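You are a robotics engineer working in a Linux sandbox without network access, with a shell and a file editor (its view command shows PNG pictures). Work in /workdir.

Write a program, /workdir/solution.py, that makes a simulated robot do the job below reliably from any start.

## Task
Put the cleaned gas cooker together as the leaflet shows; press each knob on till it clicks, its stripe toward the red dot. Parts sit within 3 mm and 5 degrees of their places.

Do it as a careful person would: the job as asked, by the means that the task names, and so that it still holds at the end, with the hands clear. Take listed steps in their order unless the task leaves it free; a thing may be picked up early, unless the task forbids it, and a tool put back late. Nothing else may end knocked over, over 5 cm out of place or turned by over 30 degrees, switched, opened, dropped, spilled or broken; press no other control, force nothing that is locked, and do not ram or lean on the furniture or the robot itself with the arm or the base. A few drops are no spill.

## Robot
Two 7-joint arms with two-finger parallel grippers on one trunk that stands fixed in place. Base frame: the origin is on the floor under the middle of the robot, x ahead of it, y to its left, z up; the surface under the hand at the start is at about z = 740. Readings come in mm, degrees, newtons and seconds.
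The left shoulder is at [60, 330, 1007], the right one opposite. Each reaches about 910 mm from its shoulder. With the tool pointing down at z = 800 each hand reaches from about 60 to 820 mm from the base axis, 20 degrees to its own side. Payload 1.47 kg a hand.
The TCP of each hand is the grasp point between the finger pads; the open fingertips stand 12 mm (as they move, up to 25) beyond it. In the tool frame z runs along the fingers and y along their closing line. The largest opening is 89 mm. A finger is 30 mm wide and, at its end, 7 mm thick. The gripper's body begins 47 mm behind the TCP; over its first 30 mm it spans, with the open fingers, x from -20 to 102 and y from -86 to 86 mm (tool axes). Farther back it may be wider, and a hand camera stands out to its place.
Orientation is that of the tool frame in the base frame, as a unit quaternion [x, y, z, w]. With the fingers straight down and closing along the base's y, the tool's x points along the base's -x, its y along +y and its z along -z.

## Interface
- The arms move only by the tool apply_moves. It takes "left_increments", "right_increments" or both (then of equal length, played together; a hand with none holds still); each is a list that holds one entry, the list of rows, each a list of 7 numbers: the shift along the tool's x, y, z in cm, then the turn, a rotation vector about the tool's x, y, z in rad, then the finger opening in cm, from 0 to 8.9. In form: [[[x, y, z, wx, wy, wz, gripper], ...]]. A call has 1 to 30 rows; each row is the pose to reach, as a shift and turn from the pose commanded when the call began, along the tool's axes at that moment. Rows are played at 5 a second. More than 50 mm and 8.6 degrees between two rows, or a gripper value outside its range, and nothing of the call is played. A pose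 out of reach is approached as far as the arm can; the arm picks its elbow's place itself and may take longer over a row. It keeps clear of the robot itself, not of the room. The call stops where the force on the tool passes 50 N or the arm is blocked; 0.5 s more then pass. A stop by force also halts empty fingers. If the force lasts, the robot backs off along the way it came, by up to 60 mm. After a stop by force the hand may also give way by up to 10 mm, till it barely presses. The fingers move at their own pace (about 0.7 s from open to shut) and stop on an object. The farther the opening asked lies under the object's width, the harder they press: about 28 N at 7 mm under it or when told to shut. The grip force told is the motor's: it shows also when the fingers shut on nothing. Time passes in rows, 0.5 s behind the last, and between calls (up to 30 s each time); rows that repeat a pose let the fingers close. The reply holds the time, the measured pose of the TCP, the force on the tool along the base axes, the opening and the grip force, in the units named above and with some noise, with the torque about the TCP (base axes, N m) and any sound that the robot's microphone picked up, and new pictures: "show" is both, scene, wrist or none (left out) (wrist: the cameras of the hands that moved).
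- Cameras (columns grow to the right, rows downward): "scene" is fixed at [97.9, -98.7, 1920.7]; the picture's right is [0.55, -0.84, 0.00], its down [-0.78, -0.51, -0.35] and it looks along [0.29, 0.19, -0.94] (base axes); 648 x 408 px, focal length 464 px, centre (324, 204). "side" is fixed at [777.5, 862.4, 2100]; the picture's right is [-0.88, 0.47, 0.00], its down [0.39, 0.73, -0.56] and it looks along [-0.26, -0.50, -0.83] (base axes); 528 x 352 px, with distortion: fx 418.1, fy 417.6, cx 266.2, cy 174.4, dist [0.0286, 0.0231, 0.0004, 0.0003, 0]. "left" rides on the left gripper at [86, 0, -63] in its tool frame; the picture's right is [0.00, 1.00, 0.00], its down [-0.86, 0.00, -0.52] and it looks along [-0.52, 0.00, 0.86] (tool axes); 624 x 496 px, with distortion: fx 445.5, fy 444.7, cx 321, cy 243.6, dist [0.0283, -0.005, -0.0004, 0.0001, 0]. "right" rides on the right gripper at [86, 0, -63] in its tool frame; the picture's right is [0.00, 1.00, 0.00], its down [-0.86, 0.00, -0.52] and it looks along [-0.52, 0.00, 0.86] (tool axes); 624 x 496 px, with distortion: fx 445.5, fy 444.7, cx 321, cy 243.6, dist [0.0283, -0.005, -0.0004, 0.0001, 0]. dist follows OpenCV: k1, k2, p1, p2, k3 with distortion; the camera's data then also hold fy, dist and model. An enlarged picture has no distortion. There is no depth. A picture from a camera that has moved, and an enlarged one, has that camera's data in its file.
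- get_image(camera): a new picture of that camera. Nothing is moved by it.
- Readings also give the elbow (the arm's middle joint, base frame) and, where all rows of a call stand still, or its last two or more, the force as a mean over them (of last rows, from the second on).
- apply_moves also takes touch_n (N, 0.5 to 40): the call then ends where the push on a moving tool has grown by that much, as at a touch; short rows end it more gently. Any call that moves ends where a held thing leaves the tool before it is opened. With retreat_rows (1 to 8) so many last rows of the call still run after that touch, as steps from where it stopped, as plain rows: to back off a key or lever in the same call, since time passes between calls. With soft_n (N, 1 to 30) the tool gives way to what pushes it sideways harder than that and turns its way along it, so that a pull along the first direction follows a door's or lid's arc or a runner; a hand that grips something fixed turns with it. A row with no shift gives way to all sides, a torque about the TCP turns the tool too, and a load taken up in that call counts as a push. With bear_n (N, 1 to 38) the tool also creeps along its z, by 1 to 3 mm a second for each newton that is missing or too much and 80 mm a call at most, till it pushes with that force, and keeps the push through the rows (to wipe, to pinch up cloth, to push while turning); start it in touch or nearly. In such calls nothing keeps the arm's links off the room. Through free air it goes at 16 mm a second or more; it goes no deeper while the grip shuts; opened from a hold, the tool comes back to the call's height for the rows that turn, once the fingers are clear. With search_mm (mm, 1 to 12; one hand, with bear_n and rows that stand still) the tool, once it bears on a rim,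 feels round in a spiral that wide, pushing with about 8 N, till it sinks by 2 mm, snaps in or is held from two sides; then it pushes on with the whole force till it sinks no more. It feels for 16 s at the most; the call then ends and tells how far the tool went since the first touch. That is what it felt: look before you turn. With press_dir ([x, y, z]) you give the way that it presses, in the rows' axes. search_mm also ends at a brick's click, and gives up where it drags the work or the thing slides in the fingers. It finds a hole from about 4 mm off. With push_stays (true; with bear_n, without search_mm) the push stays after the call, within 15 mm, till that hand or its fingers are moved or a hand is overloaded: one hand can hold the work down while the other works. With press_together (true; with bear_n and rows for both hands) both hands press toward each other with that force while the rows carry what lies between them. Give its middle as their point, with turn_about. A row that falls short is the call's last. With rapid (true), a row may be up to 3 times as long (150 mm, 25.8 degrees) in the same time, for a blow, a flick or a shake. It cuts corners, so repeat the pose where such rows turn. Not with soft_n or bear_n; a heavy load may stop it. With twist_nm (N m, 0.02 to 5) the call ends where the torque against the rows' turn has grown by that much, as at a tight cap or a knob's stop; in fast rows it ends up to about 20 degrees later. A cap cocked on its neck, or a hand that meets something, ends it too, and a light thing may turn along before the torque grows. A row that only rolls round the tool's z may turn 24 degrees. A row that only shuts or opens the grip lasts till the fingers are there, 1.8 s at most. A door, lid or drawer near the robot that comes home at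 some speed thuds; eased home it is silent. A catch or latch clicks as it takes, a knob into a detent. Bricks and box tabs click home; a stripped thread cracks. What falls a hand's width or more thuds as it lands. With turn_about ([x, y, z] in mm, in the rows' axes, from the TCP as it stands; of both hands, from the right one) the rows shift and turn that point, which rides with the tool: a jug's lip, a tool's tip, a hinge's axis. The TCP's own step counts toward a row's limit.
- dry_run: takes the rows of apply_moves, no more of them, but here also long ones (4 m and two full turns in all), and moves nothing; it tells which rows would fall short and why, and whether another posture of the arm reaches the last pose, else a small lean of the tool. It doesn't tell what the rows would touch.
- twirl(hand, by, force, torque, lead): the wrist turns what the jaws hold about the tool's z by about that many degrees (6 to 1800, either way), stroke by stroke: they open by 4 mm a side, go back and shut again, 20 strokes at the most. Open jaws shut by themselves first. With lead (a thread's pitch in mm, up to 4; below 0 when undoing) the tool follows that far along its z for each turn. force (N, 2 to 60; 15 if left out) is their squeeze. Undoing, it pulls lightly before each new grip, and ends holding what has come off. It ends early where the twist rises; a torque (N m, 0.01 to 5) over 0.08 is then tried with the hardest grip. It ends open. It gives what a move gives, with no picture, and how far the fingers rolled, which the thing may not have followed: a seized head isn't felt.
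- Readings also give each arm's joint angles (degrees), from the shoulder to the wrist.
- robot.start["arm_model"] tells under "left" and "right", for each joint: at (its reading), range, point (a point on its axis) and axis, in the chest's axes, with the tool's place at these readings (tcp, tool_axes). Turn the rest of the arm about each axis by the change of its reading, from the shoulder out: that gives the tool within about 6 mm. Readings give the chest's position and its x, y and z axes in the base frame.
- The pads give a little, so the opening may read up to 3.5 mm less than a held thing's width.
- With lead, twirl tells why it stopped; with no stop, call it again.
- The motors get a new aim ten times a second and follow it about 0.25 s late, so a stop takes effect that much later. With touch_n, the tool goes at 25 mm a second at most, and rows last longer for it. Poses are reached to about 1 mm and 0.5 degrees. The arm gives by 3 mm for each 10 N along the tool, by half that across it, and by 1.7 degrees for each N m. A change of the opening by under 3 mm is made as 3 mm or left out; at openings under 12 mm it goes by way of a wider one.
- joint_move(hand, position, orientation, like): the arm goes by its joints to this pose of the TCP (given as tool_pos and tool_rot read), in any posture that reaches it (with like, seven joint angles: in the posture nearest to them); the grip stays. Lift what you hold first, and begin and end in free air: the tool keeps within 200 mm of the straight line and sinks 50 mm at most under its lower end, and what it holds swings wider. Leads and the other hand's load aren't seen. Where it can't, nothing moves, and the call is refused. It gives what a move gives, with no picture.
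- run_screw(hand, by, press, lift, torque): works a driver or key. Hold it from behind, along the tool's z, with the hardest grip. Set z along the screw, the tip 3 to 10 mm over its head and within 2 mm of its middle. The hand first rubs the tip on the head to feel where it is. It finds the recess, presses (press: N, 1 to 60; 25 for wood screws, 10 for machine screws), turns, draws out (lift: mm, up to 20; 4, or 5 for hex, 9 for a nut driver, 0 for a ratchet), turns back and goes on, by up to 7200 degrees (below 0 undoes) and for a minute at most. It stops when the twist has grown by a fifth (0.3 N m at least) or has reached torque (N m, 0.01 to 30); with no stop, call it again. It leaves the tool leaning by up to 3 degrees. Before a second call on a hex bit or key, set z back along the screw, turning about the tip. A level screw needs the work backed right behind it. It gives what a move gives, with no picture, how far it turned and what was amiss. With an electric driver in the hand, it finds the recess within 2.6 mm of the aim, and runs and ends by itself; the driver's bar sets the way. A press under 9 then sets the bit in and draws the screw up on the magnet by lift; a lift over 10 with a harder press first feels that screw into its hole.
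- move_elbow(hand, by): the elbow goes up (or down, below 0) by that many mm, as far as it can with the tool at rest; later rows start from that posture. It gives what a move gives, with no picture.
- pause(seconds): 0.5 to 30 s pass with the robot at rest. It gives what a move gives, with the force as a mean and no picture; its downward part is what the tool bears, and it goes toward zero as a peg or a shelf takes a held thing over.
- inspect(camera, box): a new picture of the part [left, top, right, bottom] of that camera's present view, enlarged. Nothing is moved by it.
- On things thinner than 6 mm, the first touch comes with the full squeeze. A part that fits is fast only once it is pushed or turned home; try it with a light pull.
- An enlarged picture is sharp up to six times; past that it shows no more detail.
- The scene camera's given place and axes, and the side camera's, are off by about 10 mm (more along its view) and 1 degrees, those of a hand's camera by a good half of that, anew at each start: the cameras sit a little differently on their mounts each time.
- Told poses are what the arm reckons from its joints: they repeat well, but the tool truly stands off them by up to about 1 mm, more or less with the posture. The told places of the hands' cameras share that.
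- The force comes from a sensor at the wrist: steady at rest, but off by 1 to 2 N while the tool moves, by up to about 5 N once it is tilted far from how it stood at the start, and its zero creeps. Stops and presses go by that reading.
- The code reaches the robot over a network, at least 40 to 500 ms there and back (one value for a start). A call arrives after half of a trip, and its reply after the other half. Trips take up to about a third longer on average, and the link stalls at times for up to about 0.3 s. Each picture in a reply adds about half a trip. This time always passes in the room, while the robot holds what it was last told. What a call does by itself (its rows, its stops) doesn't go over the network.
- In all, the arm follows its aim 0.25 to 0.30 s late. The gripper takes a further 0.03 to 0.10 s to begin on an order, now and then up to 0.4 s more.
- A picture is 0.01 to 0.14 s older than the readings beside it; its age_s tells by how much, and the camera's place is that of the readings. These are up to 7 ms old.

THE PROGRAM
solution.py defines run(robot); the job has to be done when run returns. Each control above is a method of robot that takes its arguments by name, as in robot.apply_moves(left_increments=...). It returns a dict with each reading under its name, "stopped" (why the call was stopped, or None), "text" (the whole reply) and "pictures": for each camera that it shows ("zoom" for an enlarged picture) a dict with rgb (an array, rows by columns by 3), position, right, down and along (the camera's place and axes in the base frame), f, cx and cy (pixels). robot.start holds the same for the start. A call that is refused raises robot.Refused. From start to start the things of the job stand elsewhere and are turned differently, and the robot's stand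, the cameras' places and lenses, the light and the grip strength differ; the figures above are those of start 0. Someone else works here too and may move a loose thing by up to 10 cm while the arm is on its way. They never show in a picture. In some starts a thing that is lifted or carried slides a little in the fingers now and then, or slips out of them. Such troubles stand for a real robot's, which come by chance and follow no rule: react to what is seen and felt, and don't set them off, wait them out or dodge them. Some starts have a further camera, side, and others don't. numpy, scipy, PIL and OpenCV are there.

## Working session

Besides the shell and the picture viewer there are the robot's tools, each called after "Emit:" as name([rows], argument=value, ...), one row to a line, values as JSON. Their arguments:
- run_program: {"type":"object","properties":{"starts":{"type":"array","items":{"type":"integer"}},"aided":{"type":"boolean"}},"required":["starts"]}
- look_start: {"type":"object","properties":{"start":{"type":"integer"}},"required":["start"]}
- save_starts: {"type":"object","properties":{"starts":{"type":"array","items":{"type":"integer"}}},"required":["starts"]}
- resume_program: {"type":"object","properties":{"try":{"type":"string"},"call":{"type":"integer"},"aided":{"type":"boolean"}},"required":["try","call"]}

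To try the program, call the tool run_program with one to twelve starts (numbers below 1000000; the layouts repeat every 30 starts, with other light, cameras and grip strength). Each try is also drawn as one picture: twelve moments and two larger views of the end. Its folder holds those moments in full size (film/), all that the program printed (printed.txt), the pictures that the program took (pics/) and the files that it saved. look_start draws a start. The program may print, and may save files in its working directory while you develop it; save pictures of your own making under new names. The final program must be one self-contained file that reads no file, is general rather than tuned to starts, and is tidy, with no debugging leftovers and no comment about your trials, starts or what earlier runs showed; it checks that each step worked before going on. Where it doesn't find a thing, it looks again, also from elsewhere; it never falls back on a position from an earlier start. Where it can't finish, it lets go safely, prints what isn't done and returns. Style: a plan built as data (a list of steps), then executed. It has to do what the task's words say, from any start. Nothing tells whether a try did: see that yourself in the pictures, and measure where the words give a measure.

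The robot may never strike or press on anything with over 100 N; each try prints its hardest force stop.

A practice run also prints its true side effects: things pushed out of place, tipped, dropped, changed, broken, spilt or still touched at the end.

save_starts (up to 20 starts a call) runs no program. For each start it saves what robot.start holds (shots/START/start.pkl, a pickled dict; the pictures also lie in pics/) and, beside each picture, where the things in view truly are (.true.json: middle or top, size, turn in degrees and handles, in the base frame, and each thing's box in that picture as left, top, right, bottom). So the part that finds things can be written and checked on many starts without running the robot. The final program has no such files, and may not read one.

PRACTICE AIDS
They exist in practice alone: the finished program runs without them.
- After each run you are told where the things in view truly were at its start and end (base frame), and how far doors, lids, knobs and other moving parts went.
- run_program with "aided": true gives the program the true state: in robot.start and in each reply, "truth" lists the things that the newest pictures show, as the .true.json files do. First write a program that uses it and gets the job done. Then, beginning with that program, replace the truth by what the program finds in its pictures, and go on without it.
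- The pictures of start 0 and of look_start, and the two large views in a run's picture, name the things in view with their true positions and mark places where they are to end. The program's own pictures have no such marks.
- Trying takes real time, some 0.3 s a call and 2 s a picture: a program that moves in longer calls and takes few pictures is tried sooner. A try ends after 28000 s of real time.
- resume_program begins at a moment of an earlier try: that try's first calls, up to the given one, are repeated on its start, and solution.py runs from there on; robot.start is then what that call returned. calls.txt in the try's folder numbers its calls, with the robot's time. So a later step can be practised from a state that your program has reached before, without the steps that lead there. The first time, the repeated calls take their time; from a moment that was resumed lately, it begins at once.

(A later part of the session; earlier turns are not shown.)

```bash
cd /workdir && cat src/d_hand.py src/e_bench.py
```

```text
# --------------------------------------------------------------------------- moving

WIDE_OPEN = 89.0


class Trouble(Exception):
    """Something did not work as it should."""


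def hand_boxes(opening):
    """The fingers, their links, the camera and the wrist, as boxes in the tool's axes."""
    links = opening / 2 + 42
    return [*finger_boxes(opening), ((-20, -links, -77), (20, links, -47)),
            ((20, -16, -85), (104, 16, -44)), ((-40, -60, -150), (40, 60, -77)),
            ((-50, -50, -300), (50, 50, -150))]


@functools.cache
def hand_points(opening):
    return np.vstack([surface_points([box], max(11, norm(np.subtract(*box)) / 5))
                      for box in hand_boxes(opening)])


def tool_pose(yaw, tilt=0.0):
    """Fingers down, the camera on the side of yaw, and the fingers tilted toward that side."""
    return turn("z", yaw) @ DOWN @ turn("y", tilt)


def subdivide(poses, step, turn_step=8.0):
    """The poses after the first, with enough others between them for steps of this size."""
    fine = []
    for start, end in zip(poses, poses[1:]):
        distance, angle = apart(start, end)
        count = int(np.ceil(max(distance / step, angle / turn_step, 1)))
        whole = between(start, end)
        fine += [start @ motion(whole * (k + 1) / count) for k in range(count)]
    return fine


class Hand:
    """One arm, with its gripper and its camera."""

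    def __init__(self, robot, side):
        self.robot, self.side = robot, side
        self.outward = 1 if side == "left" else -1
        self.shoulder = np.add(robot.start["chest position"], (60, 330 * self.outward, 0))
        self.camera_correction, self.camera_bias, self.offset = np.eye(4), np.zeros(3), np.zeros(3)
        self.ordered_opening, self.parked = WIDE_OPEN, False
        self._read(robot.start)

    def _read(self, reply):
        self.told = shift(*reply[f"{self.side}_tool_pos"])
        self.told[:3, :3] = Rotation.from_quat(reply[f"{self.side}_tool_rot"]).as_matrix()
        self.opening = reply[f"{self.side}_gripper_width"]
        self.joints = reply[f"{self.side}_joint angles"]
        return reply

    @property
    def pose(self):
        """The tool's pose, in the frame that the camera's place is told in."""
        return shift(*self.offset) @ self.told

    def _increments(self, poses):
        rows, last = [], np.zeros(3)
        for pose in poses:
            way, rotation = np.split(between(self.pose, pose), 2)
            other_way_round = rotation * (1 - 360 / max(norm(rotation), 1e-9))
            last = min(rotation, other_way_round, key=lambda vector: norm(vector - last))
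            rows.append([*way / 10, *np.radians(last), self.ordered_opening / 10])
        return {f"{self.side}_increments": [np.round(rows, 5).tolist()]}

    def play(self, poses, **options):
        return self._read(self.robot.apply_moves(**self._increments(poses), **options))

    def move(self, poses, step=40.0, **options):
        """Goes through these poses; gives the reason if it is stopped on the way."""
        rows = subdivide([self.pose, *poses], step)
        rows.append(rows[-1])
        for first in range(0, len(rows), 30):
            stopped = self.play(rows[first:first + 30], **options)["stopped"]
            if stopped:
                return stopped
        return None

    def can_follow(self, poses):
        every = 1 + len(poses) // 28
        rows = self._increments([*poses[every::every], poses[-1]])
        return "fall short" not in self.robot.dry_run(**rows)["text"]

    def settle(self, goal):
        """Goes to a pose nearby, and takes out most of what the joints' friction leaves."""
        stopped = self.move([goal], step=10)
        for _ in range(3):
            if stopped or apart(self.pose, goal)[0] < 0.45:
                break
            stopped = self.move([self.pose @ motion(between(self.pose, goal) / 2)])
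        if stopped or apart(self.pose, goal)[0] > 3:
            raise Trouble(stopped or f"the {self.side} hand fell short of its goal")

    def set_opening(self, opening):
        if opening != self.ordered_opening:
            self.ordered_opening = opening
            self.play([self.pose])

    def withdraw(self, opening, distance=32):
        """Opens the fingers and draws them straight back."""
        self.set_opening(opening)
        self.move([self.pose @ shift(z=-distance)], step=8)

    def press(self, force, **options):
        """Bears straight down with this force; tells whether a click was heard."""
        down = (-self.pose[2, :3]).round(4).tolist()
        return "heard" in self.play([self.pose] * 5, bear_n=force, press_dir=down, **options)

    def look(self):
        picture = self.play([self.pose], show="wrist")["pictures"][self.side]
        view = View(picture, self.camera_correction, self.camera_bias, self.opening)
        self.offset = view.tool[:3, 3] - self.told[:3, 3]
        return view

    def posture(self, pose):
        """With the elbow up: the wrist's bearing, its distance out and up, and the tool's roll."""
        x, y, up = transform(pose, (0, 0, -247)) - self.shoulder
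        bearing = np.degrees(np.arctan2(y, x))
        return bearing, np.hypot(x, y), up, wrap(heading(pose @ DOWN) - bearing)

    def strain(self, pose):
        """Near 0 for an easy pose; from 1 on, too far, too near or too twisted for the arm."""
        _, out, up, roll = self.posture(pose)
        limits = (np.hypot(out - 76, up) - 580) / 62, (280 - out) / 90, (abs(roll) - 130) / 35
        return max(0, *limits) ** 2 + abs(roll) / 3600

    def straighten_elbow(self):
        """Brings the elbow back up if it has drifted to one side."""
        if abs(self.joints[2]) < 25:
            return
        bearing, _, _, roll = self.posture(self.pose)
        _, lift, _, bend, _, pitch, _ = self.joints
        like = [-self.outward * bearing, lift, 0, bend, 0, pitch, self.outward * roll]
        orientation = Rotation.from_matrix(self.told[:3, :3]).as_quat().tolist()
        with contextlib.suppress(self.robot.Refused):
            self._read(self.robot.joint_move(hand=self.side, position=self.told[:3, 3].tolist(),
                                             orientation=orientation, like=list(map(float, like))))

    def crossing(self, start, goal):
        """Poses along a line that bends round the shoulder, with the wrist kept in its range."""
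        (bearing, out, _, roll), (end_bearing, end_out, _, end_roll) = map(self.posture, (start, goal))
        swing = wrap(end_bearing - bearing) + end_roll - roll
        tilt = between(turn("z", swing) @ start, goal) * (0, 0, 0, 1, 1, 1)
        way = goal[:3, 3] - start[:3, 3]
        count = int(max(norm(way) / 30, abs(swing) / 7, norm(tilt) / 7)) + 1
        poses = []
        for share in np.arange(1, count + 1) / count:
            pose = turn("z", swing * share) @ start @ motion(tilt * share)
            pose[:3, 3] = start[:3, 3] + way * share
            here, distance = self.posture(pose)[:2]
            push = max(0, min(out, end_out, 260) - distance)
            poses.append(shift(*transform(turn("z", here), (push, 0, 0))) @ pose)
        return poses


# ------------------------------------------------------------------------ the bench

TABLE_HEIGHT = 740.0
COOKER_VIEWPOINTS = ((470, 60), (470, -150), (470, 270), (330, 60), (640, 60))
# Spots to look down on, in the cooker's axes, for the left hand; the right hand mirrors them.
VIEWPOINTS = ((-110, 130), (-110, 450), (150, 400))
MORE_VIEWPOINTS = ((-190, 0), (-190, 290), (20, 330), (20, 580), (-230, 600), (280, 520), (120, 90))
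# Views for calibration: the spot's y in the cooker's axes, the roll, the tilt and the distance.
CALIBRATION_VIEWS = ((0, 0, 31, 300), (20, 0, 0, 270), (100, 90, 0, 170), (100, 150, -15, 210),
                     (100, 0, 0, 160), (100, -90, 0, 170), (60, -140, 10, 260))


@dataclass(eq=False)
class Part:
    shape: Shape
    pose: np.ndarray
    evidence: float = np.inf
    fitted: bool = False


def pair_dots(view, cooker):
    """Pairs the cooker's dots with their pixels, given a rough pose of the cooker."""
    pixels, is_red = view.dots()
    seen = transform(inverse(cooker), view.on_level(pixels, cooker[2, 3]))
    best = np.zeros((0, 2), int)
    for offset in (seen[is_red, None] - DOTS[DOT_IS_RED]).reshape(-1, 3):
        near = norm(seen[:, None] - offset - DOTS, axis=2) < 8
        pairs = np.argwhere(near & (is_red[:, None] == DOT_IS_RED))
        if norm(offset) < 45 and len(pairs) > max(2, len(best)):
            best = pairs
    return DOTS[best[:, 1]], pixels[best[:, 0]]


def rough_cooker_pose(view):
    """The cooker's pose from its two red dots, or None if the view doesn't show them."""
    pixels, is_red = view.dots()
    reds = view.on_level(pixels[is_red], TABLE_HEIGHT + COOKER_HEIGHT)
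    for left, right in itertools.permutations(reds, 2):
        x, y, _ = left - right
        pose = shift(*(left + right) / 2) @ turn("z", np.degrees(np.arctan2(-x, y)))
        pose = pose @ shift(-DOTS[0, 0])
        if abs(np.hypot(x, y) - 2 * BURNER_Y) < 15 and len(pair_dots(view, pose)[0]) >= 4:
            return pose
    return None


def fit_camera(sightings, cooker):
    """The camera's correction and the cooker's pose that best explain these views of the dots."""
    def unpack(values):
        return motion(values[:6]), cooker @ shift(*values[6:8]) @ turn("z", values[8])

    def misses(values):
        correction, pose = unpack(values)
        found = [view.pixels(transform(inverse(view.told @ correction) @ pose, dots)) - pixels
                 for view, dots, pixels in sightings]
        return np.r_[np.vstack(found).ravel(), values[:6] / (30, 30, 30, 3, 3, 3)]

    if sum(len(dots) > 0 for _, dots, _ in sightings) < 4:
        raise Trouble("a hand's camera saw too little of the cooker's dots")
    fit = optimize.least_squares(misses, np.zeros(9), loss="soft_l1", f_scale=0.7)
    if np.median(np.abs(fit.fun)) > 1.2:
        raise Trouble("a hand's camera could not be calibrated on the cooker's dots")
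    return unpack(fit.x)


class Relief:
    """The height of the table and of the things on it, each widened by a margin."""
    CELL = 3.0

    def __init__(self, table, things, margin):
        points = np.vstack([transform(thing.pose, thing.shape.skin) for thing in things] + [(0, 0, 0)])
        border = margin + 6 * self.CELL
        self.corner = points[:, :2].min(0) - border
        self.heights = np.full(np.int32((np.ptp(points[:, :2], axis=0) + 2 * border) / self.CELL), table)
        np.maximum.at(self.heights, self.cells(points), points[:, 2])
        self.heights = ndimage.maximum_filter(self.heights, 5 + 2 * round(margin / self.CELL))
        self.heights = ndimage.minimum_filter(self.heights, 5)

    def cells(self, points):
        cells = np.int32((points[..., :2] - self.corner) / self.CELL + 0.5)
        return tuple(np.moveaxis(np.clip(cells, 0, np.subtract(self.heights.shape, 1)), -1, 0))

    def lift(self, points):
        """How far each set of points has to be raised to rest on the relief."""
        return (self.heights[self.cells(points)] - points[..., 2]).max(-1)


class Bench:
    """The two hands, what they know of the things on the table, and their ways among them."""

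    def __init__(self, robot):
        self.hands = [Hand(robot, "left"), Hand(robot, "right")]
        self.cooker = None
        self.burner_y = {}
        self.parts = []

    @property
    def table(self):
        return TABLE_HEIGHT if self.cooker is None else self.cooker[2, 3] - COOKER_HEIGHT

    def other(self, hand):
        return self.hands[hand is self.hands[0]]

    def loose(self, shape):
        return [part for part in self.parts if part.shape is shape and not part.fitted]

    def clearance(self, points, without=None):
        """How far each of these points is from the cooker and the parts."""
        room = np.full(points.shape[:-1], 40.0)
        low = points[..., 2] < self.table + 170
        if self.cooker is None or not low.any():
            return room
        points = points[low]
        gaps = COOKER.distance(transform(inverse(self.cooker), points))
        for part in self.parts:
            local = transform(inverse(part.pose), points)
            near = norm(local, axis=1) < part.shape.radius + part.shape.height + 40
            if part is not without and near.any():
                gaps[near] = np.minimum(gaps[near], part.shape.distance(local[near]))
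        room[low] = np.minimum(gaps, 40)
        return room

    def before_leaflet(self, pose):
        """The pose, drawn straight toward the robot till it is well in front of the leaflet."""
        if self.cooker is None or pose[2, 3] > self.table + 310:
            return pose
        depth = transform(inverse(self.cooker), pose[:3, 3])[0]
        return shift(*self.cooker[:3, 0] * min(0, 30 - depth)) @ pose

    def relief(self, margin, parts=None):
        cooker = [] if self.cooker is None else [Part(COOKER, self.cooker)]
        return Relief(self.table, cooker + (self.parts if parts is None else parts), margin)

    def route(self, hand, goal, load=None):
        """The way up, across and down to the goal, or None if the arm has none.

        load is a held part, with its pose in the tool's axes; it is carried no higher than needed.
        """
        corners = [hand.pose, goal]
        if norm(goal[:2, 3] - hand.pose[:2, 3]) > 40 or apart(*corners)[1] > 30:
            corners[1:1] = map(self.before_leaflet, corners)
        poses = np.array([hand.pose, *itertools.chain(*map(hand.crossing, corners, corners[1:]))])
        points = hand_points(round(hand.opening))
        if load:
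            points = np.vstack([points, transform(load.pose, load.shape.skin[:400])])
            poses[1:-1, 2, 3] = poses[:, 2, 3].min()
        swept = np.array([transform(pose, points) for pose in poses])
        over_table = self.table + (36 if load else 72) - swept[..., 2].min(1)
        heights = poses[:, 2, 3] + np.max([over_table, self.relief(15).lift(swept) + 14], 0).clip(0)
        along = np.r_[0, np.cumsum(norm(np.diff(poses[:, :2, 3], axis=0), axis=1))]
        poses[:, 2, 3] = (heights - (np.abs(along - along[:, None]) - 30).clip(0)).max(1)
        poses = [*poses, goal]
        easy = max(map(hand.strain, poses)) < max(1.2, hand.strain(poses[0]) + 0.1)
        return poses if easy and hand.can_follow(poses) else None

    def go(self, hand, goals, load=None):
        """Takes the hand to the first of these goals that it has a way to, and gives its number."""
        for number, goal in enumerate(goals):
            poses = self.route(hand, goal, load)
            if poses:
                hand.parked = False
                stopped = hand.move(poses, step=30 if load else 45)
                if stopped:
                    raise Trouble(stopped)
                return number
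        raise Trouble(f"the {hand.side} hand found no way to its goal")

    def travel(self, hand, goals, load=None):
        """Like go, once the other hand is out of the way."""
        self.park(self.other(hand))
        return self.go(hand, goals, load)

    def park(self, hand):
        if not hand.parked:
            spot = hand.shoulder + (230, 270 * hand.outward, 70)
            self.go(hand, [shift(*spot) @ tool_pose(yaw * hand.outward) for yaw in (50, 0, 100)])
            hand.straighten_elbow()
            hand.parked = True

    def look_at(self, hand, spot, distance, tilt, roll=0):
        """A view with this spot in its middle, taken with about this roll of the wrist."""
        bearing = np.degrees(np.arctan2(*(spot - hand.shoulder)[1::-1]))
        aim = transform(CAMERA_MOUNT, (0, 0, distance))
        goals = [shift(*spot) @ tool_pose(bearing + roll + change, tilt + extra) @ shift(*-aim)
                 for extra in (0, -15, 15) for change in (0, -30, 30, -60, 60, -100, 100, -140, 140)]
        hand.set_opening(WIDE_OPEN)
        self.travel(hand, [goal for goal in goals if hand.strain(goal) < 0.7])
        return hand.look()

    def look_down(self, hand, spot, distance=430):
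        return self.look_at(hand, np.r_[spot[:2], self.table], distance, tilt=31)

    def find_cooker(self):
        hand = self.hands[0]
        for spot in COOKER_VIEWPOINTS:
            self.cooker = rough_cooker_pose(self.look_down(hand, spot, 450))
            if self.cooker is not None:
                return
        raise Trouble("the cooker was not found")

    def feel_cooker_top(self, hand):
        """The height at which the fingertips touch the cooker's top."""
        hand.set_opening(20)
        above = self.cooker @ shift(*FREE_SPOT) @ shift(z=50)
        self.travel(hand, [above @ tool_pose(yaw) for yaw in (0, 180)])
        start = hand.pose
        touched = hand.move([shift(z=-45) @ start], step=3, touch_n=3)
        height = hand.pose[2, 3] - fingertip(hand.opening)
        hand.move([start])
        if not touched:
            raise Trouble("the cooker's top was not felt where it was seen")
        return height

    def calibrate(self, hand):
        """Finds how the hand's camera sits, and makes it agree with the other on the cooker."""
        sightings = []
        for y, roll, tilt, distance in CALIBRATION_VIEWS:
            spot = transform(self.cooker, (SPINDLE_X + 10, y * hand.outward, 0))
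            with contextlib.suppress(Trouble):
                view = self.look_at(hand, spot, distance, tilt, roll)
                sightings.append((view, *pair_dots(view, self.cooker)))
        felt = shift(z=self.feel_cooker_top(hand) - self.cooker[2, 3]) @ self.cooker
        hand.camera_correction, cooker = fit_camera(sightings, felt)
        if hand is self.hands[0]:
            self.cooker = cooker
        spindle = SPINDLE_X, BURNER_Y * hand.outward, 0
        hand.camera_bias = transform(self.cooker, spindle) - transform(cooker, spindle)

    def tell_burners_apart(self):
        view = self.look_down(self.hands[0], transform(self.cooker, (-20, 0, 0)), 360)

        def bosses(burner_y):
            return [Part(BOSSES[size], self.cooker @ shift(BURNER_X, y, PLATE_TOP), fitted=True)
                    for size, y in burner_y.items()]

        def agreement(burner_y):
            return sum(view.locate(boss.shape, boss.pose, 3).share for boss in bosses(burner_y))

        self.burner_y = max(({"small": y, "large": -y} for y in (BURNER_Y, -BURNER_Y)), key=agreement)
        self.parts += bosses(self.burner_y)

    def survey(self, hand, viewpoint):
        """Looks down on a spot and notes the loose parts that stand round it."""
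        x, y = viewpoint
        with contextlib.suppress(Trouble):
            view = self.look_down(hand, transform(self.cooker, (x, y * hand.outward, 0)))
            view.cover(self.cooker, COOKER_BODY)
            for match in view.find_parts(self.table):
                rivals = [part for part in self.parts if overlap(part, match) and not part.fitted]
                if all(match.evidence > part.evidence for part in rivals):
                    self.parts = [part for part in self.parts if part not in rivals]
                    self.parts.append(Part(match.shape, match.pose, match.evidence))

    def get_to_know(self, shapes):
        """Finds the cooker, calibrates both cameras and looks for a part of each of these shapes."""
        self.park(self.hands[1])
        self.hands[0].straighten_elbow()
        self.find_cooker()
        for hand in self.hands:
            self.calibrate(hand)
            if not self.burner_y:
                self.tell_burners_apart()
            for viewpoint in VIEWPOINTS:
                self.survey(hand, viewpoint)
        for hand, viewpoint in itertools.product(self.hands[::-1], MORE_VIEWPOINTS):
            if any(len(self.loose(shape)) < shapes.count(shape) for shape in shapes):
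                self.survey(hand, viewpoint)

    def possible(self, views, matches):
        """The matches that don't reach into a thing which is still there, the best first."""
        there = [part for part in self.parts
                 if part.fitted or any(overlap(part, match) for match in matches)
                 and refine(views, part.shape, part.pose, [2, 2, 0, 0, 0, 0]).share > 0.35]
        relief = self.relief(-3, there)
        return without_overlaps(match for match in matches if match.share > 0.3
                                and relief.lift(transform(match.pose, match.shape.skin)) < 4)

    def scan(self, hand, shape, spot):
        """Likely matches of a part that rests, any way up, on whatever there is round a spot."""
        views = [self.look_at(hand, spot, 330, 15, roll) for roll in (-70, 70)]
        step = max(5, shape.radius / 13)
        spots = spot + grid(span(130, step), span(130, step), [0])
        reliefs = self.relief(-3), self.relief(-3, [part for part in self.parts if part.fitted])

        def resting_places(attitude):
            skins = np.float32(spots[:, None] + transform(attitude, shape.skin[:100]))
            places = [spots + np.outer(relief.lift(skins), (0, 0, 1)) for relief in reliefs]
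            return np.unique(np.vstack(places), axis=0)

        matches = matches_any_way_up(views, shape, resting_places, step)
        note_hunt(views, shape, spot, 'scan', self, matches)
        return self.possible(views, matches)

    def examine(self, hand, rough):
        """Looks closely, from two sides, at what may be a part; gives its match if it is one."""
        shape, spot = rough.shape, middle(rough)
        views = [self.look_at(hand, spot, 140 + 1.5 * shape.radius, 5, roll) for roll in (70, -70)]
        step = max(2.5, shape.radius / 20)
        places = spot + grid(span(7.5, step), span(7.5, step), span(10, step))
        matches = matches_any_way_up(views, shape, lambda attitude: places, step)
        note_hunt(views, shape, spot, 'examine', self, matches)
        return next((match for match in self.possible(views, matches) if match.share > 0.45), None)

    def find_again(self, shape, last_seen):
        """Looks for a part where it was last seen, then farther and farther off, and notes it."""
        others = transform(self.cooker, grid((-200, 20, 240), np.arange(-550, 551, 220), [0]))
        for x, y, _ in [last_seen, *sorted(others, key=lambda other: norm(other - last_seen))]:
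            spot = np.array([x, y, self.table + 30])
            hand = min(self.hands, key=lambda hand: norm(spot - hand.shoulder) + 90 * hand.parked)
            with contextlib.suppress(Trouble):
                for rough in self.scan(hand, shape, spot)[:3]:
                    match = self.examine(hand, rough)
                    if match:
                        self.parts.append(Part(shape, match.pose))
                        return True
        return False
```

```bash
cd /workdir && cat src/f_grips.py src/g_job.py
```

```text
# -------------------------------------------------------------------------- gripping

# tool: the tool's pose in the part's axes; opening: for coming and going; width: when gripped.
Grip = namedtuple("Grip", "tool opening width drawback", defaults=[0.0])
STANDOFF = 32.0


def pinches(width, tips, lowest, tilts=(0, 12, -12, 24, -24), yaws=(0,), drawback=0.0):
    """Grips from above, with the tips at one height and their corners above another."""
    grips = []
    for tilt, yaw in itertools.product(tilts, yaws):
        height = max(tips, lowest + 15 * np.sin(np.radians(abs(tilt))))
        tool = shift(z=height) @ tool_pose(yaw, tilt) @ shift(z=-fingertip(width))
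        grips.append(Grip(tool, width + 15, width, drawback))
    return grips


def wall_grips(rim):
    """Grips on a drip bowl's sloping wall, with the fingers along the slope."""
    along_wall = shift(0, rim - 7.7, 8.8) @ turn("x", -37)
    return [Grip(along_wall @ tool_pose(yaw) @ shift(z=-fingertip(5)), 12.5, 5) for yaw in (0, 180)]


def prong_grips():
    """Grips on one prong of a pan support, with the camera over its middle."""
    return [Grip(shift(51, 0, 54) @ tool_pose(180, tilt) @ shift(z=9 - fingertip(8)), 24, 8)
            for tilt in (0, 12, -12, 24, 34)]


def tipped_grips(shape, width, z, yaws=(0,)):
    """Grips from the side or from below, across the place where the part is so wide at height z."""
    grips, fingers = [], surface_points(finger_boxes(width + 1), 2)
    for tilt, yaw, beyond in itertools.product(range(45, 316, 15), yaws, (8, 4.2)):
        for aside in (0, 8, -8, 11, -11):
            tool = shift(z=z) @ tool_pose(yaw, tilt) @ shift(aside, 0, beyond - fingertip(width))
            if shape.distance(transform(tool, fingers)).min() > 0.2:
                grips.append(Grip(tool, width + 13, width, (8 - beyond) / 3))
                break
    return grips


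GRIPS = {
    SMALL_BOWL: wall_grips(52), LARGE_BOWL: wall_grips(61),
    TUBE: pinches(20, tips=20.5, lowest=20),
    SMALL_CROWN: pinches(51, tips=10, lowest=6), LARGE_CROWN: pinches(59, tips=10, lowest=6),
    SMALL_CAP: pinches(51, 4, 2, tilts=(0, 8, -8)) + pinches(51, 8, 5, (0, 12, -12), drawback=4),
    LARGE_CAP: pinches(59, 4, 2, tilts=(0, 8, -8)) + pinches(59, 8, 5, (0, 12, -12), drawback=4),
    PAN_SUPPORT: prong_grips(),
    RING: pinches(48, tips=1, lowest=0.8, tilts=(0,)),
    KNOB: pinches(12, tips=12, lowest=12, yaws=(0, 180)),
}
# The width and height at which a part is taken if it has tipped over, and the turns to try.
WAISTS = {TUBE: (17, 7), SMALL_CROWN: (51, 13), LARGE_CROWN: (59, 13), SMALL_CAP: (51, 9.5),
          LARGE_CAP: (59, 9.5), RING: (48, 2.8), KNOB: (35.6, 5.5, range(0, 360, 30))}


def same_poses(shape, pose):
    """The poses in which the shape stands just as it does in this one."""
    return [pose @ turn("z", angle) for angle in np.arange(0, 359, shape.period or 12)]


def backed_off(tool, distance=STANDOFF):
    return tool @ shift(z=-distance)


def between_pads(grip, in_hand):
    """The pose in the tool's axes nearest to this one that the shut fingers allow."""
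    slide = between(PADS, in_hand @ grip.tool @ PADS) * (1, 0, 1, 0, 1, 0)
    return PADS @ motion(slide) @ inverse(grip.tool @ PADS)


def gap_between_hands(opening, other_pose, other_opening):
    """How near a hand comes to the other, whose pose is given in the first one's axes."""
    points = transform(other_pose, np.vstack([surface_points(finger_boxes(other_opening), 5),
                                              hand_points(other_opening)]))
    return min(box_distance(low, high, points).min() for low, high in hand_boxes(opening))


# ------------------------------------------------------------------------- the work

# A part goes to x and z in the cooker's axes, at its burner's y; depth is how far it slides in.
Step = namedtuple("Step", "shape burner x z depth clicks", defaults=[False])
ATTEMPTS = 12


def sits(shape, pose, seat):
    """Whether a part in this pose is in its seat."""
    x, y, z = pose[:3, 3] - seat[:3, 3]
    turned = min(abs(heading(inverse(each) @ pose)) for each in same_poses(shape, seat))
    return np.hypot(x, y) < 2.5 and z < 2.5 and lean(pose) < 4 and (turned < 5 or shape.period < 90)


class Fitter(Bench):
    """Fetches parts and fits them to the cooker."""

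    def __init__(self, robot):
        super().__init__(robot)
        self.holder, self.held, self.grip, self.taken_from = None, None, None, None
        self.last_seen, self.failed_grips, self.clicked = None, [], False

    def seat(self, step):
        return self.cooker @ shift(step.x, self.burner_y[step.burner], step.z)

    def ranked(self, hand, shape, pose, grip, picking=None):
        """The ways of holding a part in this pose with this grip, as (cost, the part's pose)."""
        ways = []
        for turned in same_poses(shape, pose):
            tool = turned @ grip.tool
            slant = lean(tool @ DOWN)
            strain = slant > 55 or max(map(hand.strain, (tool, backed_off(tool), shift(z=70) @ tool)))
            if strain >= 1:
                continue
            points = np.array([transform(each, hand_points(grip.opening))
                               for each in (tool, backed_off(tool))])
            gaps = self.clearance(points, without=picking)
            shut = transform(tool, surface_points(finger_boxes(grip.width), 6))
            if gaps.min() > -0.5 and points[..., 2].min() > self.table - 1.2 and (
                    picking is None or self.clearance(shut, without=picking).min() > 0.3):
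                crowding = (np.maximum(1 - gaps / 16, 0) ** 3).sum() / 5
                ways.append((2 * strain + slant / 25 + crowding + self.nearness_to_leaflet(points), turned))
        return sorted(ways, key=lambda way: way[0])

    def nearness_to_leaflet(self, points):
        x, y, _ = transform(inverse(self.cooker), points).reshape(-1, 3).T
        return max(0, np.minimum(x - 170, 310 - np.abs(y)).max()) / 20

    def best_option(self, parts, grips, goal=None):
        """The best hand, part and grip for taking one of these parts, to the goal if one is given."""
        options = []
        for hand, part, grip in itertools.product(self.hands, parts, grips):
            picks = self.ranked(hand, part.shape, part.pose, grip, picking=part)
            if not picks:
                continue
            failures = sum(hand is other and apart(grip.tool, tool) < (0.1, 0.1)
                           for other, tool in self.failed_grips)
            cost = picks[0][0] + grip.drawback + 2 * failures
            if goal is not None:
                with self.set_aside(part):
                    places = self.ranked(hand, part.shape, goal, grip)
                if not places:
                    continue
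                cost += places[0][0] + norm(part.pose[:3, 3] - goal[:3, 3]) / 150
            options.append((cost, (hand, part, grip)))
        return min(options, key=lambda option: option[0])[1] if options else None

    @contextlib.contextmanager
    def set_aside(self, part):
        self.parts.remove(part)
        yield
        self.parts.append(part)

    def lose(self, part, why):
        self.parts.remove(part)
        self.last_seen = middle(part)
        raise Trouble(why)

    def see(self, hand, part, within):
        """Takes a close look at a loose part and corrects its pose; gives how far off it was."""
        match = hand.look().locate(part.shape, part.pose, within)
        note('see', part.shape.name, match, part.pose)
        if match.share < 0.35:
            self.lose(part, "it is not where it was seen")
        off, part.pose = apart(part.pose, match.pose)[0], match.pose
        return off

    def close_in(self, hand, tool):
        """Takes the open fingers down round a part; tells whether they got there."""
        hand.settle(backed_off(tool))
        return not hand.move([tool], step=4, touch_n=4) or apart(hand.pose, tool)[0] < 2.2

    def take_hold(self, hand, part, grip):
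        hand.set_opening(max(0, grip.width - 20))
        note('gripped', hand.opening, between(inverse(grip.tool), inverse(hand.pose) @ part.pose))
        if abs(hand.opening - grip.width) > 3.5:
            return False
        self.holder, self.grip = hand, grip
        self.held = Part(part.shape, between_pads(grip, inverse(hand.pose) @ part.pose))
        return True

    def pick(self, hand, part, grip):
        self.failed_grips.append((hand, grip.tool))
        poses = [pose for _, pose in self.ranked(hand, part.shape, part.pose, grip, part)][:8]
        hand.set_opening(grip.opening)
        part.pose = poses[self.travel(hand, [backed_off(pose @ grip.tool) for pose in poses])]
        try:
            self.see(hand, part, within=16)
            if not self.close_in(hand, part.pose @ grip.tool):
                self.lose(part, "the fingers met something on their way down")
            if self.see(hand, part, within=5) > 2.5:
                raise Trouble("it has been moved")
            if not self.take_hold(hand, part, grip):
                self.lose(part, "it did not come between the fingers")
        except Trouble:
            hand.withdraw(grip.opening)
            raise
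        self.failed_grips.pop()
        self.parts.remove(part)
        self.taken_from = part.pose

    def check_hold(self):
        if abs(self.holder.opening - self.grip.width) > 3.5:
            raise Trouble("it has slipped from the fingers")

    def check_slide(self):
        """Looks at the held part and notes it if it has slid; tells whether it had."""
        hand, held = self.holder, self.held
        match = hand.look().locate_held(held.shape, held.pose)
        note('held', held.shape.name, match, hand.pose @ held.pose)
        self.check_hold()
        in_hand = between_pads(self.grip, inverse(hand.pose) @ match.pose)
        distance, angle = apart(held.pose, in_hand)
        slid = match.share > 0.35 and max(distance, held.shape.radius * np.radians(angle)) > 2.2
        if slid:
            held.pose = in_hand
        return slid

    def bring(self, pose, depth):
        """Carries the held part to just above this pose, and lines it up; gives the pose as turned."""
        def tool_above(target, height):
            return shift(z=depth + height) @ target @ inverse(self.held.pose)

        poses = [turned for _, turned in self.ranked(self.holder, self.held.shape, pose, self.grip)][:12]
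        pose = poses[self.travel(self.holder, [tool_above(each, 18) for each in poses], self.held)]
        for _ in range(3):
            if not self.check_slide():
                break
            self.holder.settle(tool_above(pose, 18))
        self.holder.settle(tool_above(pose, 6))
        return pose

    def height_over(self, pose):
        return (self.holder.pose @ self.held.pose - pose)[2, 3]

    def lower(self, pose):
        """Lowers the held part till it touches; gives how far above the pose it then is."""
        hand = self.holder
        hand.move([shift(z=-4 - self.height_over(pose)) @ hand.pose], step=2, touch_n=4)
        note('lowered', between(pose, hand.pose @ self.held.pose), hand.last[hand.side + '_wrist_force'])
        self.check_hold()
        return self.height_over(pose)

    def insert(self, step):
        """Puts the held part in its seat, feeling for the way in if it catches on a rim."""
        hand, on_rim = self.holder, min(step.depth - 2, 5)
        for _ in range(3):
            seat = self.bring(self.seat(step), step.depth)
            if self.lower(seat) > on_rim:
                self.check_slide()
            if self.height_over(seat) > on_rim:
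                hand.press(8, search_mm=4)
                note('searched', between(seat, hand.pose @ self.held.pose), hand.last['text'][-130:])
                self.check_slide()
            if self.height_over(seat) < on_rim:
                self.clicked = step.clicks and (hand.press(20) or hand.press(28))
                note('in', between(seat, hand.pose @ self.held.pose), hand.last.get('heard'))
                if self.clicked == step.clicks:
                    return seat
        raise Trouble("it did not go into its place")

    def let_go(self):
        """Opens the fingers and draws them back; gives the part as it was left."""
        hand = self.holder
        part = Part(self.held.shape, hand.pose @ self.held.pose)
        self.parts.append(part)
        self.holder = None
        hand.withdraw(self.grip.opening)
        return part

    def set_down(self, pose):
        pose = self.bring(pose, 0)
        self.lower(pose)
        self.let_go().pose = pose

    def check_seat(self, hand, part, seat):
        view = hand.look()
        match = view.locate(part.shape, seat, 4)
        note('seat0', part.shape.name, match, seat)
        match = refine([view], part.shape, match.pose, [1, 1, 1, 3, 3, 3 * bool(part.shape.period)])
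        note('seat1', part.shape.name, match, seat)
        if match.share < 0.4 or not sits(part.shape, match.pose, seat):
            self.lose(part, "it may not sit right")
        part.pose, part.fitted = seat, True

    def meetings(self, giver, taker, grip):
        """Poses of the giver over the free spot, each with a turn of the part that suits the taker."""
        held, relief, ways = self.held, self.relief(15), []
        spins = [turned for turned in same_poses(held.shape, np.eye(4)) if gap_between_hands(
            self.grip.width, held.pose @ turned @ grip.tool, grip.opening) > 2]
        for slant, roll in itertools.product(range(20, 91, 10), range(0, 360, 20)):
            tool = turn("x", -slant * giver.outward) @ tool_pose(roll)
            tool = shift(*transform(self.cooker, (*FREE_SPOT, 0))) @ tool @ shift(*-middle(held))
            for spin in spins:
                tools = tool, tool @ held.pose @ spin @ grip.tool
                if tools[1][1, 2] * giver.outward > 0 and lean(tools[1] @ DOWN) < 100:
                    lift = 16 + max(relief.lift(transform(each, hand_points(60))) for each in tools)
                    raised = [shift(z=lift) @ each for each in tools]
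                    cost = (lift / 40 + max(lean(each @ DOWN) for each in tools) / 30
                            + giver.strain(raised[0]) + taker.strain(raised[1]))
                    ways.append((cost, raised, spin))
        ways.sort(key=lambda way: way[0])
        return ((raised, spin) for _, raised, spin in ways[:30])

    def hand_over(self):
        """Has the other hand take the held part by its top."""
        giver, taker, givers_grip = self.holder, self.other(self.holder), self.grip
        shape, grip = self.held.shape, GRIPS[self.held.shape][0]
        taker.set_opening(grip.opening)
        for (offer, reach), spin in self.meetings(giver, taker, grip):
            if self.route(giver, offer, self.held) and self.route(taker, backed_off(reach, 90)):
                break
        else:
            raise Trouble("the hands have no way to meet")
        self.go(giver, [offer], self.held)
        self.check_slide()
        part = Part(shape, giver.pose @ self.held.pose @ spin)
        note('meeting', giver.pose, part.pose @ grip.tool, giver.joints)
        try:
            self.go(taker, [backed_off(part.pose @ grip.tool, 90)])
            taker.settle(backed_off(part.pose @ grip.tool))
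            match = refine([taker.look()], shape, part.pose, [2, 2, 2, 2, 2, 0], part.pose, 3)
            note('offered', shape.name, match, part.pose, taker.joints)
            part.pose = match.pose if match.share > 0.35 else part.pose
            if not (self.close_in(taker, part.pose @ grip.tool) and self.take_hold(taker, part, grip)):
                raise Trouble("the other hand did not get hold of it")
            self.taken_from = self.cooker @ shift(*FREE_SPOT)
        finally:
            empty = self.other(self.holder)
            empty.withdraw((givers_grip if empty is giver else grip).opening, 90)

    def attempt(self, step):
        """Fits a part, or brings it nearer to that; tells whether it is fitted."""
        parts, seat, half_way = self.loose(step.shape), self.seat(step), self.cooker @ shift(*FREE_SPOT)
        for part in parts:
            if sits(part.shape, part.pose, seat) and self.clicked == step.clicks:
                part.fitted = True
                return True
        if option := self.best_option(parts, GRIPS[step.shape], seat):
            note('direct', step.shape.name, option[0].side, option[1].pose[:3, 3], lean(option[2].tool @ DOWN))
            self.pick(*option)
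            seat = self.insert(step)
            self.check_seat(option[0], self.let_go(), seat)
            return True
        if option := self.best_option(parts, GRIPS[step.shape], half_way):
            note('relay', step.shape.name, option[0].side, option[1].pose[:3, 3], lean(option[2].tool @ DOWN))
            self.pick(*option)
        elif step.shape in WAISTS and (
                option := self.best_option(parts, tipped_grips(step.shape, *WAISTS[step.shape]))):
            note('tipped', step.shape.name, option[0].side, option[1].pose[:3, 3], lean(option[2].tool @ DOWN))
            self.pick(*option)
            self.hand_over()
        else:
            self.lose(parts[0], "no hand can get hold of it")
        self.set_down(half_way)
        return False

    def empty_hands(self):
        """Puts back what is still held, or notes where it slipped out."""
        if self.holder:
            with contextlib.suppress(Trouble):
                self.check_hold()
                self.set_down(self.taken_from)
        if self.holder:
            with contextlib.suppress(Trouble):
                self.check_hold()
                self.lower(shift(z=self.table))
            part = self.let_go()
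            self.parts.remove(part)
            self.last_seen = middle(part)
            note('DROP', part.shape.name, self.last_seen)

    def fit(self, step):
        """Carries out one step; tells whether it worked."""
        self.last_seen, self.failed_grips, self.clicked = None, [], False
        for _ in range(ATTEMPTS):
            if self.last_seen is not None or not self.loose(step.shape):
                spot = self.cooker[:3, 3] if self.last_seen is None else self.last_seen
                if not self.find_again(step.shape, spot):
                    print(f"{step.shape.name}: it was not found")
                    return False
                self.last_seen = None
            try:
                if self.attempt(step):
                    return True
            except Trouble as trouble:
                print(f"{step.shape.name}: {trouble}")
                self.empty_hands()
        return False


# ------------------------------------------------------------------------- the plan

PLAN = [
    Step(SMALL_BOWL, "small", BURNER_X, z=4, depth=18),
    Step(LARGE_BOWL, "large", BURNER_X, z=4, depth=18),
    Step(TUBE, "large", BURNER_X, z=6, depth=16),
    Step(TUBE, "small", BURNER_X, z=6, depth=16),
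    Step(LARGE_CROWN, "large", BURNER_X, z=15, depth=23),
    Step(SMALL_CROWN, "small", BURNER_X, z=15, depth=23),
    Step(SMALL_CAP, "small", BURNER_X, z=34, depth=7),
    Step(LARGE_CAP, "large", BURNER_X, z=34, depth=7),
    Step(PAN_SUPPORT, "small", BURNER_X, z=0, depth=4),
    Step(PAN_SUPPORT, "large", BURNER_X, z=0, depth=4),
    Step(RING, "large", SPINDLE_X, z=0, depth=19),
    Step(RING, "small", SPINDLE_X, z=0, depth=19),
    Step(KNOB, "small", SPINDLE_X, z=9, depth=10, clicks=True),
    Step(KNOB, "large", SPINDLE_X, z=9, depth=10, clicks=True),
]


def run(robot):
    fitter = Fitter(robot)
    to_do = list(PLAN)
    try:
        fitter.get_to_know([step.shape for step in PLAN])
        while to_do and fitter.fit(to_do[0]):
            to_do.pop(0)
        for hand in fitter.hands:
            fitter.park(hand)
    except (Trouble, robot.Refused) as trouble:
        print(f"Stopped: {trouble}")
    for step in to_do:
        print(f"Not done: the {step.shape.name} of the {step.burner} burner")
```

```bash
cd /workdir && for f in rec short inject mock show t4 t5 common; do echo "#### $f"; cat dev/$f.py; done; cat dev/n.sh; ls runs | tail -30; du -sh runs; df -h . | tail -1
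```

```text
#### rec


# ---- development only
import pickle as _pk, time as _tm
LOG=[]
_look=Hand.look
def _rec_look(self):
    picture = self.play([self.pose], show="wrist")["pictures"][self.side]
    view = View(picture, self.camera_correction, self.camera_bias, self.opening)
    self.offset = view.tool[:3, 3] - self.told[:3, 3]
    import sys
    f=sys._getframe(1);names=[]
    while f and len(names)<4: names.append(f.f_code.co_name);f=f.f_back
    LOG.append(dict(pic=picture,side=self.side,w=self.opening,cal=self.camera_correction,told=self.told,bias=self.camera_bias,by=names,q=self.joints,truth=self.last.get('truth'),t=self.last['time_s']))
    return view
Hand.look=_rec_look
_read0=Hand._read
def _rec_read(self,reply):
    self.last=reply
    return _read0(self,reply)
Hand._read=_rec_read
def dump(): _pk.dump(LOG,open('log.pkl','wb'))
def _can(self, poses):
    every = 1 + len(poses) // 28
    rows = self._increments([*poses[every::every], poses[-1]])
    t=self.robot.dry_run(**rows)["text"]
    if "fall short" in t: print('DRY',self.side,self.pose[:3,3].round(),poses[-1][:3,3].round(),np.round(self.posture(self.pose)),np.round(self.posture(poses[-1])),self.joints,len(poses),t[:300])
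    return "fall short" not in t
Hand.can_follow=_can
np.set_printoptions(precision=1,suppress=True,linewidth=220)
_notes=open('notes.txt','w') if not __import__('os').path.exists('src') else None
def note(*a):
    a=list(a)
    for i,x in enumerate(a):
        if isinstance(x,Match):
            a[i]=f'share {x.share:.2f} seen {x.seen:.2f}';LOG[-1].setdefault('matches',[]).append((x.shape.name,x.pose,a[i+1],a[0]))
            a[i+1]=between(a[i+1],x.pose);break
    print(f'[{len(LOG)-1}]',*a,file=_notes,flush=True)
_print=print
def print(*a,**k):
    if 'file' not in k and _notes: _print(f'[{len(LOG)-1}] !!',*a,file=_notes,flush=True)
    _print(*a,**k)
_run=run
_gtk=Bench.get_to_know
def _gtk2(self,shapes):
    _gtk(self,shapes)
    note('cooker',self.cooker[:3,3],round(heading(self.cooker),2),self.burner_y,[(between(np.eye(4),h.camera_correction),h.camera_bias,h.offset) for h in self.hands],len(self.parts))
Bench.get_to_know=_gtk2
def run(robot):
    t=_tm.process_time()
    try: _run(robot)
    finally: dump();print('cpu',round(_tm.process_time()-t),'pictures',len(LOG))
def note_hunt(views, shape, spot, within, bench, matches):
    LOG[-1]['hunt']=dict(shape=shape.name,spot=spot,within=within,cooker=bench.cooker,parts=[(p.shape.name,p.pose,p.fitted) for p in bench.parts],n=len(views))
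    note('hunt',shape.name,spot,within,[(middle(m),round(lean(m.pose)),round(m.share,2),round(m.evidence)) for m in without_overlaps(matches)[:3]],'truth',[(t['centre']) for t in (LOG[-1]['truth'] or []) if shape.name in t['name'].replace('chrome knob ring','chrome knob_ring' if shape is KNOB else 'chrome knob ring').replace('knob_','')])
#### short

# ---- practice only: a short search, and on with the next step
_find_again = Bench.find_again
def _short(self, shape, last_seen):
    n = [0]; scan = self.scan
    def limited(*a):
        n[0] += 1
        if n[0] > 3: raise Trouble('enough')
        return scan(*a)
    self.scan = limited
    try: return _find_again(self, shape, last_seen)
    finally: del self.scan
Bench.find_again = _short
ATTEMPTS = 6
def run(robot):
    fitter = Fitter(robot)
    fitter.get_to_know([step.shape for step in PLAN])
    failed = set()
    for step in PLAN:
        if step.x == BURNER_X and step.shape is not PAN_SUPPORT and (step.burner, step.x) in failed or step.x == SPINDLE_X and (step.burner, step.x) in failed: continue
        if not fitter.fit(step):
            print('Not done', step.shape.name, step.burner); failed.add((step.burner, step.x))
    for hand in fitter.hands: fitter.park(hand)
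#### inject

# ---- practice only: lets go of the part at a random moment of a carry
INJECT = dict(p=0.45, only=None, most=1)
_rng = np.random.default_rng(int(__import__('time').time()))
_count = {}
_go = Bench.go
def _go_drop(self, hand, goals, load=None):
    if load is None or _rng.random() > INJECT['p'] or (INJECT['only'] and load.shape.name.split()[-1] not in INJECT['only']) or _count.get(STEP[0], 0) >= INJECT['most']:
        return _go(self, hand, goals, load)
    _count[STEP[0]] = _count.get(STEP[0], 0) + 1
    for goal in goals:
        poses = self.route(hand, goal, load)
        if poses: break
    rows = subdivide([hand.pose, *poses], 30)
    k = int(_rng.integers(2, max(3, len(rows))))
    rows = rows[:k + 2]
    if len(rows) > 30:
        hand.play(rows[:-30]); rows = rows[-30:]
    inc = hand._increments(rows)
    for row in list(inc.values())[0][0][-2:]: row[6] = (self.grip.width + 6) / 10
    hand._read(hand.robot.apply_moves(**inc))
    hand.opening = -10
    raise Trouble('let go on purpose')
Bench.go = _go_drop
STEP = [None]
_fit = Fitter.fit
def _fit2(self, step):
    STEP[0] = step
    return _fit(self, step)
Fitter.fit = _fit2
#### mock
# planner test without vision or physics
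from common import *
import builtins,types
def note(*a):
    if VERBOSE and a[0] in ('direct','relay','tipped'): print('  ',*a)
import common;common.note=note
VERBOSE=len(sys.argv)>2
class Fake:
    class Refused(Exception): pass
    def __init__(s,n): s.start=pickle.load(open(f'/workdir/shots/{n}/start.pkl','rb'))
def play(self,poses,**k):
    self.told=poses[-1];self.last={self.side+'_wrist_force':0,'text':''};return {'stopped':None,'heard':1}
Hand.play=play;Hand.can_follow=lambda s,p:True;Hand.straighten_elbow=lambda s:None
def so(self,o):
    self.ordered_opening=o;self.opening=o
Hand.set_opening=so
Fitter.see=lambda s,h,p,within:0
Fitter.check_slide=lambda s:False
Fitter.check_hold=lambda s:None
_th=Fitter.take_hold
def th(s,h,part,grip):
    h.set_opening=lambda o:setattr(h,'opening',grip.width)
    r=_th(s,h,part,grip);del h.set_opening;return r
Fitter.take_hold=th
def lower(s,pose): s.holder.told=pose@inverse(s.held.pose);return 0
Fitter.lower=lower
def cs(s,h,part,seat): part.pose,part.fitted=seat,True
Fitter.check_seat=cs
_route=Bench.route;N=[0]
def route(self,hand,goal,load=None):
    r=_route(self,hand,goal,load)
    if r is None: N[0]+=1
    if r is None and VERBOSE: print('     no route',np.round(hand.posture(hand.pose)),np.round(hand.posture(goal)),hand.pose[:3,3],goal[:3,3])
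    return r
Bench.route=route
for n in eval(sys.argv[1]):
    t0=time.time();N[0]=0
    f=Fitter(Fake(n));f.cooker=true_cooker(n);f.burner_y={'small':100,'large':-100}
    f.parts=[Part(NAME[t['name']],shift(*t['centre'][:2],740)@turn('z',t['yaw']+90)) for t in truth(n) if t['name'] in NAME]
    f.parts+=[Part(BOSSES[k],f.cooker@shift(18,y,4),fitted=True) for k,y in f.burner_y.items()]
    f.park(f.hands[0]);f.park(f.hands[1]);relay=0
    try:
        for st in PLAN:
            f.clicked=False
            for k in range(4):
                if f.attempt(st): break
                relay+=1
            else: raise Trouble('relay loop')
        f.park(f.hands[0]);f.park(f.hands[1])
        print(n,'ok relays',relay,'failed routes',N[0],round(time.time()-t0))
    except Trouble as e: print(n,'FAIL',st.shape.name,st.burner,e)
#### show
from common import *
run=sys.argv[1];L=load(run);SH={s.name:s for s in KINDS};ims=[]
for i in map(int,sys.argv[3:]):
    l=L[i];v=view(l);ms=[]
    for name,pose,exp,tag in l.get('matches',[])[-1:]:
        e=v.edges_in_sight(SH[name],pose);ag,sh=v.compare(e,pose,0.6)[:2];w=norm(e[:,3:],axis=1)
        ms.append(Match(SH[name],pose,ag@w/max(sh@w,1),0,0))
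    k=2 if 'z' in sys.argv[2] else 1
    a=draw(v,ms,k,edges='e' in sys.argv[2]) if 'r' not in sys.argv[2] else cv2.resize(v.rgb[...,::-1].copy(),None,fx=k,fy=k)
    if k==2:
        c=np.clip(v.project(middle(ms[0]))*2,[312,248],[936,744]).astype(int);a=a[c[1]-248:c[1]+248,c[0]-312:c[0]+312].copy()
    cv2.putText(a,f"{i} {l['side'][0]} {l['by'][0]}",(5,20),0,0.6,(0,255,0),2);ims.append(a)
mont(ims,min(len(ims),3 if len(ims)<7 else 4),'/workdir/v/a.png',0.8 if len(ims)<7 else 0.7)
#### t4
from common import *
ims=[];rows=[];boss=[]
for r in SURVEYS:
    s=int(r.split('start')[1]);L=load(r);T=truth(s);ck=true_cooker(s)
    t0=time.time()
    for i,l in enumerate(L):
        if l['by'][1]!='look_down' or l['by'][2]!='run': continue
        v=view(l)
        v.cover(ck,COOKER_BODY)
        ms=keep=v.find_parts(740.)
        bad=False
        for m in keep:
            d=[(norm(m.pose[:2,3]-t['centre'][:2]),wrap(heading(m.pose)-t['yaw']-90)) for t in T if NAME.get(t['name']) is m.shape]
            ok=min(d)[0]<6
            if ok and m.shape is KNOB and abs(min(d)[1])>10: print('knob yaw',s,i,min(d),m.share)
            rows.append((m.shape.name,ok,m.share,m.evidence,s,i,min(d)[0]));bad|=(not ok and m.share>0.4)
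        for t in T:
            k=NAME.get(t['name'])
            if k and v.shows(np.array(t['centre'])+circle(k.radius,0)[:,:3]).mean()>0.9 and not any(m.shape is k and norm(m.pose[:2,3]-t['centre'][:2])<6 for m in keep):
                print('missed',s,i,t['name'],[(round(m.share,2),round(m.evidence)) for m in ms if m.shape is k and norm(m.pose[:2,3]-t['centre'][:2])<6]);bad=True
        if bad: ims.append(draw(v,keep))
    print(s,round(time.time()-t0,1))
for k in KINDS:
    g=np.array([(*r[2:4],r[6]) for r in rows if r[0]==k.name and r[1]]).reshape(-1,3)
    print(k.name,len(g),len(g) and (g.min(0),np.median(g,0),g.max(0)),'false',sorted([(round(float(r[2]),2),round(r[3]),r[4],r[5]) for r in rows if r[0]==k.name and not r[1]])[::-1][:8])
mont(ims[:9],3,'/workdir/v/a.png')
#### t5
# replays the matches of a run with the present code
from common import *
SH={s.name:s for s in KINDS}
import collections
R=collections.defaultdict(list)
for run in sys.argv[1:]:
    for i,l in enumerate(load(run)):
        for name,pose,exp,tag in l.get('matches',[]):
            if tag=='seat1': continue
            v=view(l);s=SH[name]
            if tag=='held': m=v.locate_held(s,inverse(v.tool)@exp)
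            else: m=v.locate(s,exp,12 if tag=='see' else 4)
            d=between(pose,m.pose);R[tag,name.split()[-1]].append(m.share)
            if norm(d[:3])>1 or norm(d[3:])>2 or m.share<0.5: print(run,i,tag,name,round(m.share,2),'vs old',d,'vs expected',between(exp,m.pose))
for k in sorted(R): print(k,len(R[k]),np.round([min(R[k]),np.median(R[k])],2))
#### common
import sys,pickle,json,glob,time,os
sys.path.insert(0,'/workdir')
for _f in sorted(glob.glob('/workdir/src/*.py')): exec(compile(open(_f).read(),_f,'exec'))
from mont import mont
np.set_printoptions(precision=2,suppress=True,linewidth=200)
NAME={'small drip bowl':SMALL_BOWL,'large drip bowl':LARGE_BOWL,'brass mixing tube':TUBE,'small burner crown':SMALL_CROWN,'large burner crown':LARGE_CROWN,'small burner cap':SMALL_CAP,'large burner cap':LARGE_CAP,'pan support':PAN_SUPPORT,'chrome knob ring':RING,'gas knob':KNOB}
def truth(s):
    T={}
    for f in glob.glob(f'/workdir/shots/{s%30}/pics/*.true.json'):
        for t in json.load(open(f))['things']: T[(t['name'],tuple(t['centre']))]=t
    return list(T.values())
def true_cooker(s):
    ck=[t for t in truth(s) if t['name'].startswith('two')][0]['centre'];return shift(ck[0],ck[1],802)
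def load(run): return pickle.load(open(f'/workdir/runs/{run}/log.pkl','rb'))
def view(l,cal=None): return View(l['pic'],l['cal'] if cal is None else cal,l.get('bias',np.zeros(3)),l['w'])
def draw(v,ms,k=1,edges=False):
    a=cv2.resize(np.ascontiguousarray(v.rgb[...,::-1]),None,fx=k,fy=k,interpolation=cv2.INTER_CUBIC)
    m=cv2.resize(v.open,None,fx=k,fy=k,interpolation=cv2.INTER_NEAREST)==0
    a[m]=a[m]//2+np.uint8([0,0,60])
    if edges:
        p=np.unique(v.nearest_edge[...,:2].reshape(-1,2),axis=0);p=np.clip(((p+.5)*k).astype(int),0,v.size*k-1);a[p[:,1],p[:,0]]=(255,255,0)
    for m in ms:
        e=v.edges_in_sight(m.shape,m.pose);ag=v.compare(e,m.pose,0.6)[0];p=(v.project(transform(m.pose,e[:,:3]))+.5)*k
        for q,g in zip(p,ag): cv2.circle(a,(int(q[0]),int(q[1])),1,(0,255,0) if g>0.5 else (0,0,255),-1)
        cv2.putText(a,f'{m.shape.name[:1]}{m.shape.name.split()[-1]} {m.share:.2f} {m.evidence:.0f}',(int(p[:,0].min()),int(p[:,1].min())-2),0,0.5,(0,255,255),1)
    return a
SURVEYS=['011_start1']+[f'012_start{s}' for s in range(2,10)]
#!/bin/bash
# the unusual lines of a run's notes
for r in "$@"; do echo "== $r"; grep -E '!!|DROP|hunt|tipped|relay|meeting|offered|searched' /workdir/runs/$r/notes.txt | sed 's/array(//g; s/np.float64(//g; s/  */ /g' | cut -c1-${W:-300}; done
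002_start0
003_start0
004_start0
005_start0
006_start0
007_start3
008_start1
009_start1
010_start1
011_start1
012_start2
012_start3
012_start4
012_start5
012_start6
012_start7
012_start8
012_start9
013_start0
014_start0
014_start1
014_start2
014_start3
015_start1
015_start2
1.7G	runs
/dev/vda        252G  3.1G   79G   4% /
```

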